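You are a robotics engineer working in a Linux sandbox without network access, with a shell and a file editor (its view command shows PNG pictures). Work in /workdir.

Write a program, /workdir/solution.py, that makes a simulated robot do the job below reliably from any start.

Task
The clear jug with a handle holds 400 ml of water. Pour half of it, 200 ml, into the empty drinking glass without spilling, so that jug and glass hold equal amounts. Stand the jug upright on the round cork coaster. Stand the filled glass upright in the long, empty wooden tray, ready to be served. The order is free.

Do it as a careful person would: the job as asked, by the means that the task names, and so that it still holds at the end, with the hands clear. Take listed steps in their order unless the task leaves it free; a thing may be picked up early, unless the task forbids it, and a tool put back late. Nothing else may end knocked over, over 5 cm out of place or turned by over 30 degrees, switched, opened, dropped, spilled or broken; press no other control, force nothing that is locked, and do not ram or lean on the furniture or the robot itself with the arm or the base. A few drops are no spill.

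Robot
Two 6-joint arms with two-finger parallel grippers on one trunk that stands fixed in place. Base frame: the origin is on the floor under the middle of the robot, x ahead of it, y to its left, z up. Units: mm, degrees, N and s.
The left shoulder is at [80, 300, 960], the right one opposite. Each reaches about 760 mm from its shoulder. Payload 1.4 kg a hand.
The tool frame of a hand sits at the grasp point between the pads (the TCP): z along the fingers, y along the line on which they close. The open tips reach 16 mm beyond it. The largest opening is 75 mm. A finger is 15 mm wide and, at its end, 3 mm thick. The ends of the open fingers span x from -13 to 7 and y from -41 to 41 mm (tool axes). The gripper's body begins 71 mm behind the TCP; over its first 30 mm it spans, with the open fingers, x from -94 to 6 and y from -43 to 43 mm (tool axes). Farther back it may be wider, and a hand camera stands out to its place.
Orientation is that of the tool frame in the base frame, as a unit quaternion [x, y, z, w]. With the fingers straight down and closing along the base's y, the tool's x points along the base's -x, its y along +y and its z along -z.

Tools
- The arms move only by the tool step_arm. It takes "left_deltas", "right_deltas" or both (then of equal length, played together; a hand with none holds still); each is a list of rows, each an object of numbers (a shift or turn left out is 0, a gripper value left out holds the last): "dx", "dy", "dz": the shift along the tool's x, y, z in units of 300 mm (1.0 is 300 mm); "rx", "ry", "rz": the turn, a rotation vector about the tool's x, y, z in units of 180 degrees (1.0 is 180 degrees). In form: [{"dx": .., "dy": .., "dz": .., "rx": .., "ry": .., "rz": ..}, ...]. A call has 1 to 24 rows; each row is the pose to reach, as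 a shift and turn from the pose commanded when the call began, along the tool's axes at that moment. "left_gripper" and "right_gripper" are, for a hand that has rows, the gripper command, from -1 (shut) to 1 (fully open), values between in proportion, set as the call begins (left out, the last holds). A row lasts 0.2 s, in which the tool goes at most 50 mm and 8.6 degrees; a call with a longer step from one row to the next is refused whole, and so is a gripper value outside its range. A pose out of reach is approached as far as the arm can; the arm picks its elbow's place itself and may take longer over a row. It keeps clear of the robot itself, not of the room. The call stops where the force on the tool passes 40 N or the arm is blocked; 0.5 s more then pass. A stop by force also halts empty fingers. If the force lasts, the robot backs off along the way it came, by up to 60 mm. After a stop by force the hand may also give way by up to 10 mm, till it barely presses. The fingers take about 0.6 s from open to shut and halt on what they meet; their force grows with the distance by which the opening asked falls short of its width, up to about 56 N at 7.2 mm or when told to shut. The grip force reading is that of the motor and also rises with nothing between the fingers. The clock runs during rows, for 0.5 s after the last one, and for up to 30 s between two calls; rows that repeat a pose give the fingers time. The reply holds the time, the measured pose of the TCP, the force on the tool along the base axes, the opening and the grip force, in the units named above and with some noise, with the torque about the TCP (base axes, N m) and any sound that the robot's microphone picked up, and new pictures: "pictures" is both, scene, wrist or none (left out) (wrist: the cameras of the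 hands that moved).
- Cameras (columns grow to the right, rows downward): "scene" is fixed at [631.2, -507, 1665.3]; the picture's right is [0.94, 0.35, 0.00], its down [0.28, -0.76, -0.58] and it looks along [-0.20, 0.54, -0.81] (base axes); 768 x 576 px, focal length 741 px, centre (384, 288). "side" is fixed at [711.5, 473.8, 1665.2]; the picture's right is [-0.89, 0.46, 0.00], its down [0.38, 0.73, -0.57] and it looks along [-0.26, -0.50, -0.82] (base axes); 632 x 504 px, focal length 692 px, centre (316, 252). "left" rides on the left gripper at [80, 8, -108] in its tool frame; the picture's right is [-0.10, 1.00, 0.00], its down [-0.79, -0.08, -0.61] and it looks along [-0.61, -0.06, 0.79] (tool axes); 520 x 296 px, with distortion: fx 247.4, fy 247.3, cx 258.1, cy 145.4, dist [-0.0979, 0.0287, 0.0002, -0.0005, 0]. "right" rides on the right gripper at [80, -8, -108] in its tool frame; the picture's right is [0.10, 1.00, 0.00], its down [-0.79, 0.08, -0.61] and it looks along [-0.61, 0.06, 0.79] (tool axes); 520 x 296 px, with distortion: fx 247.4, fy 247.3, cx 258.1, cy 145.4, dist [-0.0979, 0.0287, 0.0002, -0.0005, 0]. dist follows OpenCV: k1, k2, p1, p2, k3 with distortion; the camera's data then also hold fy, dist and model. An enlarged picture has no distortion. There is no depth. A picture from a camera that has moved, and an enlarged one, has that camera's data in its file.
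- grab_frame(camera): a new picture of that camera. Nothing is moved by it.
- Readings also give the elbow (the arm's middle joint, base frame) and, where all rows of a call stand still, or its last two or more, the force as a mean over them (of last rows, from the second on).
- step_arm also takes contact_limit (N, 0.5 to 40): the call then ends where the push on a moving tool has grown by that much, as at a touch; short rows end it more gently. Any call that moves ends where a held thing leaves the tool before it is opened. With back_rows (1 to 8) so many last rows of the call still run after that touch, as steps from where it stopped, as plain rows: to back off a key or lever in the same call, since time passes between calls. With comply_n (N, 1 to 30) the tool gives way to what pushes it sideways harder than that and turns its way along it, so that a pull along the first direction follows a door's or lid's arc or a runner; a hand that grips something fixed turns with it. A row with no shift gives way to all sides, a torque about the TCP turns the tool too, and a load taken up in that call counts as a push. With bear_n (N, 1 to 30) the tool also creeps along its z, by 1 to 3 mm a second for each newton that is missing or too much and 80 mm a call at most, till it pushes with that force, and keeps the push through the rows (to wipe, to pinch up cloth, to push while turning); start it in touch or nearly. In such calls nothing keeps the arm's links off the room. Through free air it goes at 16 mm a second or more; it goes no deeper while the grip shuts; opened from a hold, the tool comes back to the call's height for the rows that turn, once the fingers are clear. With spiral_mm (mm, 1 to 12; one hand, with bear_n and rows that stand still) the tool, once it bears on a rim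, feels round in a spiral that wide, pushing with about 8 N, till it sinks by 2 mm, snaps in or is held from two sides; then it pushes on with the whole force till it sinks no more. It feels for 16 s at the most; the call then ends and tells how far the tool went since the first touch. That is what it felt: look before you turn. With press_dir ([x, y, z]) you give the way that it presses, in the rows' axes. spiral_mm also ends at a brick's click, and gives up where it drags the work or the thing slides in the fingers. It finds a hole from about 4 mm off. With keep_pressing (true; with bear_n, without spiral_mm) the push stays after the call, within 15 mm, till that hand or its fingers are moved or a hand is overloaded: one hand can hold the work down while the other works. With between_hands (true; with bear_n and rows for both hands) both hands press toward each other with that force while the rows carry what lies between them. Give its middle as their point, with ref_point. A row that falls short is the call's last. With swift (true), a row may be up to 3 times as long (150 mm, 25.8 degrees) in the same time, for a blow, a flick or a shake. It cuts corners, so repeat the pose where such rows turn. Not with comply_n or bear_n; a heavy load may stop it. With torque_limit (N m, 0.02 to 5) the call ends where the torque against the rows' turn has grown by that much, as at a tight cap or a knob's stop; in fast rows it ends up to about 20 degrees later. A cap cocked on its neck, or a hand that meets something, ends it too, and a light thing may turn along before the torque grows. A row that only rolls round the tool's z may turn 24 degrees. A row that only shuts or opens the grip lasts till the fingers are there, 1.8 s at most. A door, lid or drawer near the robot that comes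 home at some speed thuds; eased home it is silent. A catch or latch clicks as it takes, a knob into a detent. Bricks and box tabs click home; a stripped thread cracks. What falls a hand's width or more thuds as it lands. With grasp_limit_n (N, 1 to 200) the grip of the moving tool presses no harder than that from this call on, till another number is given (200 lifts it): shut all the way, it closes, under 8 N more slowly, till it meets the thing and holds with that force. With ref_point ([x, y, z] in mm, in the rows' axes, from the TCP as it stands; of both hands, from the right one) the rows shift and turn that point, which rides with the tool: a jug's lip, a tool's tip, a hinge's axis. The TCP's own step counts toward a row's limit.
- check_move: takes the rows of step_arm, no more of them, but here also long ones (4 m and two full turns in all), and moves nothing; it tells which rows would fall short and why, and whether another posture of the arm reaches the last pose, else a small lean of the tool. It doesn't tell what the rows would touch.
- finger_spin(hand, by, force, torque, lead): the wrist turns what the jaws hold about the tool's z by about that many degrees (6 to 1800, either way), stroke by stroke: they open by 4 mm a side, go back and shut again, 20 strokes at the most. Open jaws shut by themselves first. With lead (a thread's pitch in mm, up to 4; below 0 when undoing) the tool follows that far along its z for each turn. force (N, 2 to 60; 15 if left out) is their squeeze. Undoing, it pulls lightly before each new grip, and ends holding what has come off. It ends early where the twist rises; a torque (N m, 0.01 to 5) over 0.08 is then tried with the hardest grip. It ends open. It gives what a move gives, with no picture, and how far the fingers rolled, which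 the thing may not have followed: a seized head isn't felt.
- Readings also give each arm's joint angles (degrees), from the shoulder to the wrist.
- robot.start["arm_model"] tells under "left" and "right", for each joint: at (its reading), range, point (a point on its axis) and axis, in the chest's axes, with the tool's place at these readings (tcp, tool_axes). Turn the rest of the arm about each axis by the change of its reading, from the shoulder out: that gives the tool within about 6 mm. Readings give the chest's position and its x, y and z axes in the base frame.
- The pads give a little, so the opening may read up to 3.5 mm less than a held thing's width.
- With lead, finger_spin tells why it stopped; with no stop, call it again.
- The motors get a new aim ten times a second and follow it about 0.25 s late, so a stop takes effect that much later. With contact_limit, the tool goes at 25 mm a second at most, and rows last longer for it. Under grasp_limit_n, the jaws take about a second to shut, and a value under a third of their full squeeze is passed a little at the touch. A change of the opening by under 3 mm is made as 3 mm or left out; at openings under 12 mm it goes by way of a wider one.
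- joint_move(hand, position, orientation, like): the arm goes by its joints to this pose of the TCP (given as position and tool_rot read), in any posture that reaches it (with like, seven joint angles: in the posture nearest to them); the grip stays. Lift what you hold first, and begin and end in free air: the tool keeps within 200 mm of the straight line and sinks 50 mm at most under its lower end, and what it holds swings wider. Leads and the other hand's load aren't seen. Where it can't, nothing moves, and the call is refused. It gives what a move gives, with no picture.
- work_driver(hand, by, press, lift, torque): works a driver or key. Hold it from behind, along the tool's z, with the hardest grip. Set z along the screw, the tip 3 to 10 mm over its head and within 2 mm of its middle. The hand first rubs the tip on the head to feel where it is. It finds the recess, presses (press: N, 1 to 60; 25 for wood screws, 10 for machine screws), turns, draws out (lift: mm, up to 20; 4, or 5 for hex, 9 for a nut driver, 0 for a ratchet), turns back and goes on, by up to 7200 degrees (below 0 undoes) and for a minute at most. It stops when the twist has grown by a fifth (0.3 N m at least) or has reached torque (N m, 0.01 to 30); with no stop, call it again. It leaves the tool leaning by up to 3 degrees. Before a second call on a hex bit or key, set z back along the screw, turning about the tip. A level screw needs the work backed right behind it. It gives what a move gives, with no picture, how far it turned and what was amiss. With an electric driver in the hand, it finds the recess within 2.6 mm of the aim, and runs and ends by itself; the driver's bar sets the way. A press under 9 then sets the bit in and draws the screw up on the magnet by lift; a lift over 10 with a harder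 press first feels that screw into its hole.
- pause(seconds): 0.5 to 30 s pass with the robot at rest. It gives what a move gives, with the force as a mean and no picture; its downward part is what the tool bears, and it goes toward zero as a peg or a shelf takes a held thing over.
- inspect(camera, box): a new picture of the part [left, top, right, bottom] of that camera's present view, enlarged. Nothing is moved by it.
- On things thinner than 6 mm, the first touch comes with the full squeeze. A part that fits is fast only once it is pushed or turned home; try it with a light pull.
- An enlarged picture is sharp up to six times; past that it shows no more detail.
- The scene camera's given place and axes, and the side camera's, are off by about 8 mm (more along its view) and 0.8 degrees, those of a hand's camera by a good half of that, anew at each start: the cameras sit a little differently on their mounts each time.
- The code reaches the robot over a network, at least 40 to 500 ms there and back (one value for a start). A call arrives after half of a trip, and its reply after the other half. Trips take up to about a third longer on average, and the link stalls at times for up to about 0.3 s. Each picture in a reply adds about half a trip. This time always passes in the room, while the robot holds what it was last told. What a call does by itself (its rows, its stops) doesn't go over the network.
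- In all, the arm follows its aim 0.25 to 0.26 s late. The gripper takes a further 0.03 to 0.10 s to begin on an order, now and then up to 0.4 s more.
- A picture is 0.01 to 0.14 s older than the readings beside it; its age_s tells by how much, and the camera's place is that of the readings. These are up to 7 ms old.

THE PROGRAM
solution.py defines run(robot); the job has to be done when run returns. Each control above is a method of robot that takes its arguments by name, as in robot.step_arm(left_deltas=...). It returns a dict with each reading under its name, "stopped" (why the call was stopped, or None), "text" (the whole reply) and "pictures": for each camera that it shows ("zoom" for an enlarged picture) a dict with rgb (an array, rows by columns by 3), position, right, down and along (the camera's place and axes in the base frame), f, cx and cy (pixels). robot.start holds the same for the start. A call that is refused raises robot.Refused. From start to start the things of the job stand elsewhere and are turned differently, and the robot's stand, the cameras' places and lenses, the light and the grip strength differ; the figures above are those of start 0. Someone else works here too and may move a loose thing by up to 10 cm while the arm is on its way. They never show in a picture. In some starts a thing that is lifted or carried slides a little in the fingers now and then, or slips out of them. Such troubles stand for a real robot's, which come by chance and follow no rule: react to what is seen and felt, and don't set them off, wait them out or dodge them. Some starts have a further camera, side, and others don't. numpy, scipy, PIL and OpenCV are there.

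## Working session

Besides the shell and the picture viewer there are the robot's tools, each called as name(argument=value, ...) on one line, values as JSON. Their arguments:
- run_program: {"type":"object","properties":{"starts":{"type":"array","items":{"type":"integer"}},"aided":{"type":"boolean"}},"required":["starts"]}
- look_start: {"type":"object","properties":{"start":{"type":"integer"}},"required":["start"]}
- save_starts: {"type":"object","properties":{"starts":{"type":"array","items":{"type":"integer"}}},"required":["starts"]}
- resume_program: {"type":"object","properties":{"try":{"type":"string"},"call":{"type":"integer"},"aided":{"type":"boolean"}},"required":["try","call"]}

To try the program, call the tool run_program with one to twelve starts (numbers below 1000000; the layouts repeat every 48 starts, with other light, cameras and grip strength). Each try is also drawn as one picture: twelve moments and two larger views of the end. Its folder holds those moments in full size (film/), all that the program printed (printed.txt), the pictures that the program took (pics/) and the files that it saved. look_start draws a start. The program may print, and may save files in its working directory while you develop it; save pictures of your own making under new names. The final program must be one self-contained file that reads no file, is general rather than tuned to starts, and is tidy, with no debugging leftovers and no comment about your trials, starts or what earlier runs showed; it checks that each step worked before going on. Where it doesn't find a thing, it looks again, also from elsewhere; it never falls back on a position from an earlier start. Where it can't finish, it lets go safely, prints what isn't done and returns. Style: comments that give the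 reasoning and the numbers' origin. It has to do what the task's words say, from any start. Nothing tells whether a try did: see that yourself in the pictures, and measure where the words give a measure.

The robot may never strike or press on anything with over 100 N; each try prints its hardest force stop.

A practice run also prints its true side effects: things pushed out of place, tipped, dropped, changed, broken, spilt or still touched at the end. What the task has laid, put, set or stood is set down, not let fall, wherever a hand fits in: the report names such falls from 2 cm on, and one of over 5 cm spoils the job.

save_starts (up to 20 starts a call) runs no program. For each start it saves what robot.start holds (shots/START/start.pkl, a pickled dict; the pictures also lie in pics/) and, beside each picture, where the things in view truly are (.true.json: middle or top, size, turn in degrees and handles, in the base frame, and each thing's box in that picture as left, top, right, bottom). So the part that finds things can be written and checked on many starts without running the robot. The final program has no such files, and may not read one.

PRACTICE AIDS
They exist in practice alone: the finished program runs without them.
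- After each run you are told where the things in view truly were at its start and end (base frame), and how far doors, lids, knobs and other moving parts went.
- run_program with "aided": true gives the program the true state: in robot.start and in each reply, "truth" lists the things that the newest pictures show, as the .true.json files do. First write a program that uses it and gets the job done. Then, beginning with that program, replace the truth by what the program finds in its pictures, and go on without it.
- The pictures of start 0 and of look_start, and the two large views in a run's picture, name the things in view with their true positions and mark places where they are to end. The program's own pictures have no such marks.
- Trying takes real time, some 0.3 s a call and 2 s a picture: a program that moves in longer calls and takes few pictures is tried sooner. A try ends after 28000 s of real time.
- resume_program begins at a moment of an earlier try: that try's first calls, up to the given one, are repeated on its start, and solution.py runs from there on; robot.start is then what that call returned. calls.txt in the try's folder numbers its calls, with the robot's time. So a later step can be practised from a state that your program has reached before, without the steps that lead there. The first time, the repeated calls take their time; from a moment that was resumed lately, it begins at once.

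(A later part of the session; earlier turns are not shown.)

run_program(starts=[0], aided=true)

```text
start 0: the program ran to its end; ended at 205 s after 139 calls; force stops 0; side effects: none; picture: runs/021_start0/film.png
truly, at the start (base frame, mm): water jug middle [555.0, -162.0, 834.0], turned 56.0 degrees; tumbler middle [485.0, 93.0, 796.0], turned -140.0 degrees; coaster top [347.0, -28.0, 756.0], turned -84.0 degrees; string tray top [710.0, 123.0, 754.0], turned -10.0 degrees; practice notebook middle [470.0, 350.0, 758.0], turned -84.0 degrees; pencil middle [440.0, 465.0, 756.0], turned 7.0 degrees; coaster middle [347.0, -28.0, 753.0], turned -84.0 degrees; computer mouse middle [730.0, 295.0, 771.0], turned -80.0 degrees; string tray middle [710.0, 123.0, 770.0], turned -10.0 degrees; mahogany ukulele middle [477.0, 770.0, 789.0], turned -26.0 degrees; desk lamp arm middle [677.0, 355.0, 1181.0], turned to 0.1 degrees (shut -25.0, open 30.0); desk pad middle [594.0, 654.0, 751.0], turned -90.0 degrees
truly, at the end (base frame, mm): water jug middle [350.0, -38.0, 840.0], turned -15.0 degrees; tumbler middle [677.0, 131.0, 800.0], turned -119.0 degrees; coaster top [346.0, -28.0, 756.0], turned -84.0 degrees; string tray top [710.0, 123.0, 754.0], turned -10.0 degrees; pencil middle [440.0, 465.0, 756.0], turned 7.0 degrees; mahogany ukulele middle [477.0, 770.0, 789.0], turned -26.0 degrees; practice notebook middle [470.0, 350.0, 758.0], turned -84.0 degrees; mahogany ukulele g string middle [466.0, 784.0, 818.0], slid to 0.0 (shut 0.0, open 3.0); mahogany ukulele c string middle [476.0, 779.0, 818.0], slid to 0.0 (shut 0.0, open 3.0); mahogany ukulele e string middle [486.0, 774.0, 818.0], slid to 0.0 (shut 0.0, open 3.0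); mahogany ukulele a string middle [496.0, 769.0, 818.0], slid to 0.0 (shut 0.0, open 3.0); thick old black string middle [427.0, 828.0, 753.0]; felt pick middle [351.0, 871.0, 754.0], turned -90.0 degrees
truly, parts that move: desk lamp arm turns from -25 (shut) to 30 (open) degrees: 0.1 at the start, 0.1 to 0.1 on the way, 0.1 at the end; mahogany ukulele c string slides from 0 (shut) to 3 (open) mm: 0 at the start, 0 to 0 on the way, 0 at the end; mahogany ukulele e string slides from 0 (shut) to 3 (open) mm: 0 at the start, 0 to 0 on the way, 0 at the end; top desk drawer unit drawer slides from 0 (shut) to 455 (open) mm: 0 at the start, 0 to 0 on the way, 0 at the end; desk lamp button slides from 0 (shut) to 3 (open) mm: -0 at the start, -0 to -0 on the way, -0 at the end; mahogany ukulele g string slides from 0 (shut) to 3 (open) mm: 0 at the start, 0 to 0 on the way, 0 at the end; mahogany ukulele a string slides from 0 (shut) to 3 (open) mm: 0 at the start, 0 to 0 on the way, 0 at the end
turn [ 25.  25.  65. -80.   0.]
took jug 4.6
over coaster d [-1.  3. -2.] yaw 4 tilt 2 of 0
on coaster d [-2.  7.  0.] yaw 4 tilt 0 of 0
took jug 14.5
pour 90 792.0 [16. 35.] [ 19. -10.  50. 225.  60.]
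lifted d [-10.   3.   9.] yaw -2 tilt 9 of 1
t50 d [-3.  5.  6.] yaw -4 tilt 41 of 50
over coaster d [-9.  2.  9.] yaw -3 tilt 9 of 0
!! 98 right hand out of reach, approached as far as the arm can: row 1 (row 1: the arm can't take that pose from this posture; short by 0.0 mm and 3.0 degrees)
on coaster d [-10.  -7.   0.] yaw 15 tilt 0 of 0
route look [-18. -18.  -1.   3.   5.]
serve 22 left -30 (np.int64(-36), np.int64(0)) -10 42
took glass 7.3
over tray d [-0. -3. -2.] yaw -110 tilt 3 of 1
in tray d [2. 2. 0.] yaw -109 tilt 0 of 0
```

```bash
cd /workdir; ls; wc -l src/* dev/*.py; cat src/a_head.py src/b_arm.py
```

```text
dev
pics
runs
shots
solution.py
src
start0
view
   71 src/a_head.py
  135 src/b_arm.py
  218 src/c_plan.py
   31 dev/aik.py
   65 dev/arm.py
  105 dev/base.py
   14 dev/dbg.py
   22 dev/e1.py
   37 dev/e2.py
   44 dev/e3.py
   27 dev/e4.py
   16 dev/e5.py
   30 dev/e6.py
   32 dev/e7.py
   27 dev/e8.py
  102 dev/job_aided.py
   12 dev/mont.py
   32 dev/off.py
   13 dev/off2.py
   12 dev/summ.py
   24 dev/t1.py
   12 dev/t2.py
   21 dev/topv.py
   13 dev/ws.py
   26 dev/ws2.py
   24 dev/ws3.py
   27 dev/ws4.py
   16 dev/ws5.py
 1208 total
import cv2
import numpy as np
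from scipy.spatial.transform import Rotation

DESK = 750.0  # height of the desk top


class Trouble(Exception):
    """A step cannot be finished."""


# ---------------------------------------------------------------- poses
# Poses are 4 x 4 matrices, in mm and degrees. All helpers take whole arrays of them.

def shift(x, y, z):
    pose = np.zeros(np.broadcast(x, y, z).shape + (4, 4)) + np.eye(4)
    pose[..., 0, 3], pose[..., 1, 3], pose[..., 2, 3] = x, y, z
    return pose


def turn(axis, degrees):
    angle = np.radians(degrees)
    i, j = {"x": (1, 2), "y": (2, 0), "z": (0, 1)}[axis]
    pose = np.zeros(np.shape(angle) + (4, 4)) + np.eye(4)
    pose[..., i, i] = pose[..., j, j] = np.cos(angle)
    pose[..., j, i], pose[..., i, j] = np.sin(angle), -np.sin(angle)
    return pose


def pointing(heading, pitch):
    """Fingers along this compass heading, pitched down, closing level."""
    return turn("z", heading) @ turn("y", 90 + np.asarray(pitch))


def standing(x, y, yaw=0.0, z=DESK):
    return shift(x, y, z) @ turn("z", yaw)


def moved(pose, points):
    """Points (n, 3) carried by poses (..., 4, 4), as (..., n, 3)."""
    return np.asarray(points, float) @ np.swapaxes(pose[..., :3, :3], -1, -2) + pose[..., None, :3, 3]


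def between(first, last, count=25):
    """Poses along the straight line and the shortest turn from one pose to another."""
    share = np.linspace(0, 1, count)[:, None]
    swing = Rotation.from_matrix(last[:3, :3] @ first[:3, :3].T).as_rotvec()
    poses = shift(*((1 - share) * first[:3, 3] + share * last[:3, 3]).T)
    poses[:, :3, :3] = Rotation.from_rotvec(share * swing).as_matrix() @ first[:3, :3]
    return poses


def wrapped(degrees):
    return (np.asarray(degrees) + 180) % 360 - 180


def bearing(vector):
    return np.degrees(np.arctan2(vector[..., 1], vector[..., 0]))


def choices(*ranges):
    """Every combination of the ranges, as one flat array for each."""
    return [grid.ravel() for grid in np.meshgrid(*ranges, indexing="ij")]


def least(*values):
    return np.min(np.broadcast_arrays(*values), axis=0)


inverse = np.linalg.inv


# ---------------------------------------------------------------- the arms

class Stopped(Exception):
    """The robot ended a move early."""


class Arm:
    """One arm: its kinematics in closed form, and moves that allow for its soft joints.

    Joints here: base yaw, upper arm over level, elbow, wrist pitch, wrist yaw and roll.
    Lengths and ranges are those of robot.start["arm_model"], put into these terms.
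    """
    UPPER, FORE = 264.0, 252.2
    LOW = np.array([-140, -28, -11.7, -74.2, -88, -118])
    HIGH = np.array([140, 178, 161, 101.7, 88, 118])
    STIFFNESS = np.array([80, 80, 80, 10, 10, 10])  # N m/rad, from the sag under a known load
    # x, y, z and radius in the tool frame: fingers, body, motor, camera and its rod, wrist
    HAND = np.array([*([x, side * y, z, r] for side in (-1, 1) for x, y, z, r in
                       ((-3, 30, 4, 14), (-20, 28, -30, 27), (-20, 25, -85, 32), (-65, 22, -85, 34))),
                     [-95, 0, -135, 38], [87, 0, -117, 27], [35, 0, -135, 20], [-44, 0, -160, 48]])
    RADII = np.r_[HAND[:, 3], 52, 42, 42, 48]

    def __init__(self, robot, side):
        self.robot, self.side = robot, side
        self.sign = 1 if side == "left" else -1
        self.base = np.array([60, 300 * self.sign, 960])
        self.reading = robot.start
        self.mass, self.load_at = 0.0, np.zeros(3)  # kg, and where that weighs in the tool frame
        self.aim = self.order = self.joints(self.pose)  # wanted, and told to the motors
        self.bias = np.zeros(6)  # learnt: what friction keeps the joints short by

    @property
    def pose(self):
        pose = shift(*self.reading[self.side + "_position"])
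        pose[:3, :3] = Rotation.from_quat(self.reading[self.side + "_tool_rot"]).as_matrix()
        return pose

    @property
    def target(self):
        return self.frames(self.aim)[-1]

    @property
    def opening(self):
        return self.reading[self.side + "_opening"]

    def frames(self, joints):
        """The frames of the six joints, then that of the tool."""
        q = np.moveaxis(joints, -1, 0)
        links = (shift(*self.base) @ turn("z", q[0]), shift(20, 0, 0) @ turn("y", -q[1]),
                 shift(self.UPPER, 0, 0) @ turn("y", q[2]), shift(self.FORE, 0, 0) @ turn("y", q[3]),
                 shift(74, 0, 0) @ turn("z", q[4]), turn("y", 90) @ turn("z", q[5]), shift(44.3, 0, 166.5))
        frames = [links[0]]
        for link in links[1:]:
            frames.append(frames[-1] @ link)
        return frames

    def joints(self, pose):
        """Joint angles for tool poses. Out of reach, the elbow comes out bent backwards."""
        wrist = moved(pose, [[-44.3, 0, -166.5]])[..., 0, :] - self.base
        yaw = bearing(wrist)
        local = turn("z", -yaw) @ pose
        pitch = np.arctan2(-local[..., 2, 2], local[..., 0, 2])
        sideways = np.degrees(np.arcsin(np.clip(local[..., 1, 2], -1, 1)))
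        rest = turn("y", -90) @ turn("z", -sideways) @ turn("y", -np.degrees(pitch)) @ local
        out = np.hypot(wrist[..., 0], wrist[..., 1]) - 20 - 74 * np.cos(pitch)
        up = wrist[..., 2] + 74 * np.sin(pitch)
        cosine = (out ** 2 + up ** 2 - self.UPPER ** 2 - self.FORE ** 2) / (2 * self.UPPER * self.FORE)
        elbow = np.arccos(np.clip(cosine, -1, 1)) - np.maximum(cosine - 1, 0) * 3
        upper = np.arctan2(up, out) + np.arctan2(self.FORE * np.sin(elbow), self.UPPER + self.FORE * np.cos(elbow))
        return np.stack([yaw, *np.degrees([upper, elbow, pitch - elbow + upper]), sideways, bearing(rest[..., 0])], -1)

    def sag(self, joints, mass, load_at):
        """What to add to the joints so that a load bends them back to where they should be."""
        frames = self.frames(joints)
        load = (frames[-1][..., :3, :3] @ load_at[..., None])[..., 0] + frames[-1][..., :3, 3]
        levers = [sign * np.cross(frame[..., :3, axis], load - frame[..., :3, 3])[..., 2]
                  for frame, axis, sign in zip(frames, (2, 1, 1, 1, 2, 2), (1, -1, 1, 1, 1, 1))]
        return np.degrees(9.81e-3 * np.asarray(mass)[..., None] * np.stack(levers, -1) / self.STIFFNESS)

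    def balls(self, joints):
        """Centres of the balls that stand for the hand and forearm; their radii are RADII."""
        frames = self.frames(joints)
        forearm = moved(frames[2], [[x, 0, 0] for x in (0, 85, 170, self.FORE)])
        return np.concatenate([moved(frames[-1], self.HAND[:, :3]), forearm], -2)

    def margin(self, joints):
        """Degrees left to the nearest joint end. A straight elbow counts as an end."""
        return np.minimum(np.minimum(joints - self.LOW, self.HIGH - joints).min(-1), (joints[..., 2] - 5) / 1.5)

    def follow(self, path, pace=30.0, mass=None, learn=True, halts=True):
        """Goes along joint angles, by at most pace mm a row, while the load changes to mass."""
        mass = self.mass if mass is None else mass
        masses = np.linspace(self.mass, mass, len(path)) if np.isscalar(mass) else mass
        orders = np.clip(path + self.sag(path, masses, self.load_at) + self.bias, self.LOW + 1, self.HIGH - 1)
        orders[:, 2] = np.maximum(orders[:, 2], 5)
        orders = np.vstack([self.order, orders])
        poses = self.frames(orders)[-1]
        steps = inverse(poses[:-1]) @ poses[1:]
        # A row may go 50 mm or 8.6 degrees, so a degree counts as 6 mm.
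        way = np.maximum(np.linalg.norm(steps[:, :3, 3], axis=1),
                         6 * np.degrees(Rotation.from_matrix(steps[:, :3, :3]).magnitude()))
        way = np.r_[0, np.cumsum(way + 1e-6)]
        count = int(way[-1] / pace) + 3
        if not halts:
            count = min(count, max(24, int(way[-1] / 45) + 3))
        speed = np.minimum(1, np.minimum(np.arange(count) + 1, count - np.arange(count)) / 3)  # eases in and out
        marks = np.cumsum(speed) / speed.sum() * way[-1]
        orders = np.stack([np.interp(marks, way, column) for column in orders.T], -1)
        for part in np.array_split(orders, -(-count // 24)):
            steps = inverse(self.frames(self.order)[-1]) @ self.frames(part)[-1]
            rows = np.c_[steps[:, :3, 3] / 300, Rotation.from_matrix(steps[:, :3, :3]).as_rotvec() / np.pi]
            self.step([dict(zip(("dx", "dy", "dz", "rx", "ry", "rz"), row)) for row in rows.tolist()])
            self.order = part[-1]
        self.aim, self.mass = path[-1], masses[-1]
        if learn:
            self.bias = np.clip(self.bias + self.aim - self.joints(self.pose), -6, 6)

    def step(self, rows, **options):
        self.reading = self.robot.step_arm(**{self.side + "_deltas": rows}, **options)
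        if self.reading["stopped"]:
            # A stop makes the place where the arm stands its new order.
            self.aim = self.order = self.joints(self.pose)
            raise Stopped(self.reading["stopped"])

    def straight(self, pose, **options):
        self.follow(self.joints(between(self.target, pose)), **options)

    def settle(self):
        """Takes out what the last move fell short by."""
        self.follow(self.aim[None])

    def grip(self, opening):
        self.step([{}], **{self.side + "_gripper": opening / 37.5 - 1})
```

```bash
cd /workdir; cat src/c_plan.py
```

```text
# ---------------------------------------------------------------- planning

# What the hands keep clear of, as upright blocks with round corners in each thing's own frame:
# middle along x, half length, half width, corner radius, height. The jug's handle is on its +x side.
BLOCKS = {"jug": [(0, 0, 0, 47, 168), (50, 27, 0, 10, 158), (-40, 0, 0, 14, 168)],
          "glass": [(0, 0, 0, 40, 92)], "coaster": [(0, 0, 0, 50, 6)], "tray": [(0, 125, 65, 0, 40)],
          "trunk": [(0, 120, 480, 0, 130)]}


def ring(radius, z, count=12):
    angle = np.arange(count) * 2 * np.pi / count
    return np.c_[radius * np.cos(angle), radius * np.sin(angle), np.full(count, z)]


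LIP = np.array([-52.0, 0, 167])  # the tip of the jug's spout
HULLS = {"jug": np.vstack([ring(44, 0), ring(46, 45), ring(42, 95), ring(38, 166), LIP, [85, 0, 110], [70, 0, 70]]),
         "glass": np.vstack([ring(37, 0), ring(40, 92)])}
WEIGHS_AT = {"jug": np.array([3, 0, 55, 1]), "glass": np.array([0, 0, 36, 1])}

# The square-on grip on the handle: one finger through the loop, the bar between the pads.
# Pouring is then a roll of the wrist. A steeper hand jams under the handle's arch, and a
# flatter one brings the hand's camera down on the desk.
HANDLE_GRIP = shift(78, 0, 101) @ pointing(90, 15) @ shift(0, 0, 6)

# The robot takes an arm for blocked when it comes to rest some 65 mm from its order, and then
# lets it sink by that much. So a loaded arm only rests in postures that sag clearly less.
MOST_SAG = 65.0
READY = 40.0  # a tilt at which the jug is still far from running over
GOOD = 12.0  # room, in mm or degrees, that covers the arms' own errors


def rim_grip(name, heading, pitch, side):
    """A pinch of the wall at the rim, in the vessel's frame: both are wider than the jaws open.

    The glass is pinched shallowly, so that the finger inside stays above the water.
    """
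    radius, height = {"jug": (34.5, 154), "glass": (35.5, 87)}[name]
    return turn("z", heading) @ shift(0, side * radius, height) @ pointing(0, pitch)


def pouring(glass, heading, tilt, floor):
    """The jug on its way to pour toward a heading: it tips as it nears the glass.

    From 50 degrees on, well before water comes, the lip stays 14 mm short of the glass's middle,
    which leaves room for the arc of the stream, and 20 mm over its rim, unless the jug's foot
    would then be lower than floor.
    """
    short = 14 + 1.4 * np.maximum(50 - tilt, 0)
    lean = np.radians(tilt)
    height = np.maximum(glass[2, 3] + 112, floor + 167 * np.cos(lean) - 9 * np.sin(lean))
    return (standing(glass[0, 3], glass[1, 3], heading + 180, 0) @ shift(short, 0, height)
            @ turn("y", -tilt) @ shift(*-LIP))


def looking(arm, point, heading, pitch, back, up):
    """Hand poses that put the hand's camera so far back from a point and over it."""
    return (standing(point[0], point[1], heading, point[2]) @ shift(-back, 0, up) @ pointing(0, pitch)
            @ shift(-80, -8 * arm.sign, 108))


def carrying(start, goal, swing, bulge, lift, count):
    """An upright thing's poses from over start to over goal, on a bowed line, turning by swing."""
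    share = np.linspace(0, 1, count)
    way = goal[..., :3, 3] - start[:3, 3]
    aside = np.asarray(bulge)[..., None] * np.sin(np.pi * share) / np.hypot(way[..., :1], way[..., 1:2]).clip(50)
    return standing(start[0, 3] + share * way[..., :1] - aside * way[..., 1:2],
                    start[1, 3] + share * way[..., 1:2] + aside * way[..., :1],
                    bearing(start[:3, 0]) + np.asarray(swing)[..., None] * share, DESK + lift)


class Planner:
    """Rates candidate moves by the least room they leave, and picks among them."""

    def __init__(self, arms, places):
        self.arms, self.places = arms, places

    def gap(self, points, radii, skip):
        """Least distance from balls to the things on the desk."""
        gap = np.full(points.shape[:-2], np.inf)
        for name, place in {**self.places, "trunk": standing(0, 0)}.items():
            if name not in skip:
                local = moved(inverse(place), points)
                for middle, length, width, corner, height in BLOCKS[name]:
                    out = np.hypot((abs(local[..., 0] - middle) - length).clip(0),
                                   (abs(local[..., 1]) - width).clip(0)) - corner
                    up = local[..., 2] - height
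                    distance = np.where((out > 0) & (up > 0), np.hypot(out, up), np.maximum(out, up))
                    gap = np.minimum(gap, (distance - radii).min(-1))
        return gap

    def room(self, arm, joints, skip=(), others=None):
        """Room of a hand at these joints: to the joints' ends, the desk, the things, the other arm.

        The robot cuts moves short that bring its arms near each other, so they stay 25 mm apart.
        """
        balls = arm.balls(joints)
        if others is None:
            others = next(other.balls(other.aim) for other in self.arms if other is not arm)
        others = others.reshape(-1, 3)
        squares = (balls ** 2).sum(-1)[..., None] + (others ** 2).sum(-1) - 2 * balls @ others.T
        apart = np.sqrt(squares.clip(0)) - Arm.RADII[:, None] - np.resize(Arm.RADII, len(others))
        return least(arm.margin(joints), (balls[..., 2] - Arm.RADII).min(-1) - DESK,
                     self.gap(balls, Arm.RADII, skip), apart.min((-1, -2)) - 25)

    def loaded(self, arm, name, mass, poses, grip, skip=(), most_sag=MOST_SAG):
        """The same for a hand that holds a thing at these poses, with its sag and its own room."""
        hand = poses @ grip
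        joints = arm.joints(hand)
        orders = joints + arm.sag(joints, mass, (inverse(grip) @ WEIGHS_AT[name])[..., :3])
        sag = np.linalg.norm(arm.frames(orders)[-1][..., :3, 3] - hand[..., :3, 3], axis=-1)
        return least(self.room(arm, joints, (name,)), arm.margin(orders), most_sag - sag,
                     self.gap(moved(poses, HULLS[name]), 0, (name, "coaster", *skip)))

    def handle_room(self, arm, jug, mass):
        """Room for taking the jug by its handle at these poses, or for leaving it there."""
        approach = self.room(arm, arm.joints(jug @ HANDLE_GRIP @ shift(0, 0, -60)), ("jug",))
        return np.minimum(approach, self.loaded(arm, "jug", mass, jug, HANDLE_GRIP))

    def turning(self, arm, mass, goal):
        """How to take the jug by the rim to a goal, so that its handle is then in reach, or nearer it.

        Gives the grip and the jug's path.
        """
        jug = self.places["jug"]
        yaws = np.arange(0, 360, 5)
        handle = self.handle_room(arm, goal @ turn("z", yaws - bearing(goal[:3, 0])), mass)
        # The pinch is 90 degrees round from the hand's heading, and at least 45 from spout and handle.
        heading, pitch, side = choices(np.r_[-45:46:15, 135:226:15], np.arange(45, 81, 5), (-1, 1))
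        grips = rim_grip("jug", heading, pitch, side)
        pick = self.loaded(arm, "jug", mass, shift(0, 0, 15) @ jug, grips)
        usable = np.argsort(-pick)[:60]
        index, swing, bulge = choices(usable, np.arange(-210, 211, 10), (0, -70, 70))
        paths = carrying(jug, goal, swing, bulge, 24, 7)
        room = self.loaded(arm, "jug", mass, paths, grips[index][:, None]).min(-1)
        ends = bearing(jug[:3, 0]) + swing
        then = np.interp(ends, yaws, handle, period=360)
        left_to_turn = abs(wrapped(ends - yaws[handle.argmax()]))
        score = (3 * np.minimum(room, GOOD) + 0.2 * np.minimum(room, 2 * GOOD) + 8 * (then > 0.8 * GOOD)
                 + 0.5 * np.clip(then, 0, 1.5 * GOOD) - 0.04 * left_to_turn - 0.02 * abs(bulge))
        best = score.argmax()
        if room[best] < 2:
            raise Trouble("no way to carry the jug by its rim")
        return grips[index[best]], carrying(jug, goal, swing[best], bulge[best], 24, 40), (room[best], then[best], pitch[index[best]], swing[best], bulge[best])

    def pour(self, arm, mass, grip):
        """The heading to pour toward, and the height that the jug's foot keeps on the way."""
        jug, glass = self.places["jug"], self.places["glass"]
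        heading, floor = choices(np.arange(0, 360, 3), (DESK + 42, DESK + 68))
        tilts = np.array([READY, 50, 62, 72, 84])
        poses = pouring(glass, heading[:, None], tilts, floor[:, None])
        room = self.loaded(arm, "jug", mass - 0.2 * (tilts > 70), poses, grip).min(-1)
        usable = np.argsort(-room)[:30]
        ways = np.array([between(shift(0, 0, floor[k] - jug[2, 3]) @ jug, poses[k, 0], 9) for k in usable])
        # The way there is made without a halt, so its sag doesn't count.
        way = self.loaded(arm, "jug", mass, ways, grip, most_sag=np.inf).min(-1)
        room = np.minimum(room[usable], way + 4)
        best = (np.minimum(room, 1.5 * GOOD) + 0.05 * room - 0.1 * floor[usable]).argmax()
        return heading[usable[best]], floor[usable[best]], (room[best], way[best])

    def watch(self, arm, other, heading, floor, grip):
        """A pose from which this hand's camera sees the glass and, aslant, the jug's mouth."""
        glass = self.places["glass"]
        jugs = pouring(glass, heading, np.array([READY, 60, 84]), floor)
        aslant, pitch, back, up = choices(np.arange(-100, 101, 10), (40, 45, 50, 55), (200, 225, 250, 280), (60, 80, 100))
        poses = looking(arm, glass[:3, 3] + [0, 0, 92], heading + 180 + aslant, pitch, back, up)
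        joints = arm.joints(poses)
        balls = arm.balls(joints)
        to_jug = np.linalg.norm(balls[:, :, None] - moved(jugs, HULLS["jug"]).reshape(-1, 3), axis=-1).min(-1)
        room = np.minimum(self.room(arm, joints, ("jug",), other.balls(other.joints(jugs @ grip))),
                          (to_jug - Arm.RADII).min(-1) - 15)
        score = (np.minimum(room, 1.5 * GOOD) - 0.15 * abs(abs(aslant) - 45) - 0.3 * abs(pitch - 50)
                 - 0.04 * abs(back - 215) - 0.05 * abs(up - 80))
        best = score.argmax()
        return poses[best], (room[best], aslant[best], pitch[best], back[best], up[best])

    def serving(self, mass):
        """Which arm takes the glass by what grip, and where in the tray it stands it."""
        glass, tray = self.places["glass"], self.places["tray"]
        plans = []
        for arm in self.arms:
            for pitch, side in zip(*choices((25, 30, 35, 42, 50, 60), (-1, 1))):
                grip = rim_grip("glass", 0, pitch, side)
                yaw = np.arange(-120, 121, 10)
                picks = standing(*glass[:2, 3], yaw[:, None], DESK + np.array([0, 45]))
                pick = self.loaded(arm, "glass", mass, picks, grip).min(-1)
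                along, across, end_yaw = choices(np.arange(-72, 73, 12), (-12, 0, 12), np.arange(-60, 61, 10))
                spots = moved(tray, np.c_[along, across, 0 * along])
                cost = 0.03 * abs(along) + 0.1 * (abs(along) - 55).clip(0) + 0.3 * abs(across)
                ends = standing(spots[:, :1], spots[:, 1:2], end_yaw[:, None], DESK + np.array([4, 62]))
                end = self.loaded(arm, "glass", mass, ends, grip, ("tray",)).min(-1)
                first = (np.minimum(pick, 2 * GOOD) - 0.02 * abs(yaw - bearing(glass[:3, 3] - arm.base))).argmax()
                last = (np.minimum(end, GOOD) + 0.1 * end - cost - 0.01 * abs(end_yaw - yaw[first])).argmax()
                room = min(pick[first], end[last])
                score = min(room, GOOD) + 0.1 * room - cost[last] + 0.1 * min(pitch, 42)
                plans.append((score, room, arm, yaw[first], grip, (along[last], across[last]), end_yaw[last], pitch))
        return max(plans, key=lambda plan: plan[0])[1:]

    def viewpoint(self, arm, name, heading, pitch=62):
        """A pose, near this heading and pitch, from which the hand's camera sees all of a thing."""
        height = {"jug": 166, "glass": 92, "coaster": 6, "tray": 40}[name]
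        aside, tipped, back, up = choices(np.arange(-90, 91, 15), np.arange(-20, 11, 5), (-30, 0, 30), (0, 30, 60))
        poses = looking(arm, self.places[name][:3, 3], heading + aside, pitch + tipped,
                        190 + 0.3 * height + back, 150 + 0.6 * height + up)
        room = self.room(arm, arm.joints(poses))
        score = np.minimum(room, 1.5 * GOOD) - 0.1 * abs(aside) - 0.3 * abs(tipped) - 0.05 * abs(back) - 0.05 * up
        return poses[score.argmax()], room[score.argmax()]

    def route(self, arm, pose):
        """Joint angles to a pose through free air, arching over what is in the way."""
        share = np.linspace(0, 1, 41)[:, None]
        arch = np.minimum(1, 5 * np.minimum(share, 1 - share)) * [0, 1, 0, 0, 0, 0]
        line = arm.aim + share * (arm.joints(pose) - arm.aim)
        routes = line + np.array([0, 6, 12, 20, 30])[:, None, None] * arch
        room = self.room(arm, routes)
        enough = min(2 * GOOD, room[0, 0], room[0, -1])
        return routes[(np.minimum(room.min(-1), enough) - 0.5 * np.arange(len(routes))).argmax()], room.min(-1)
```

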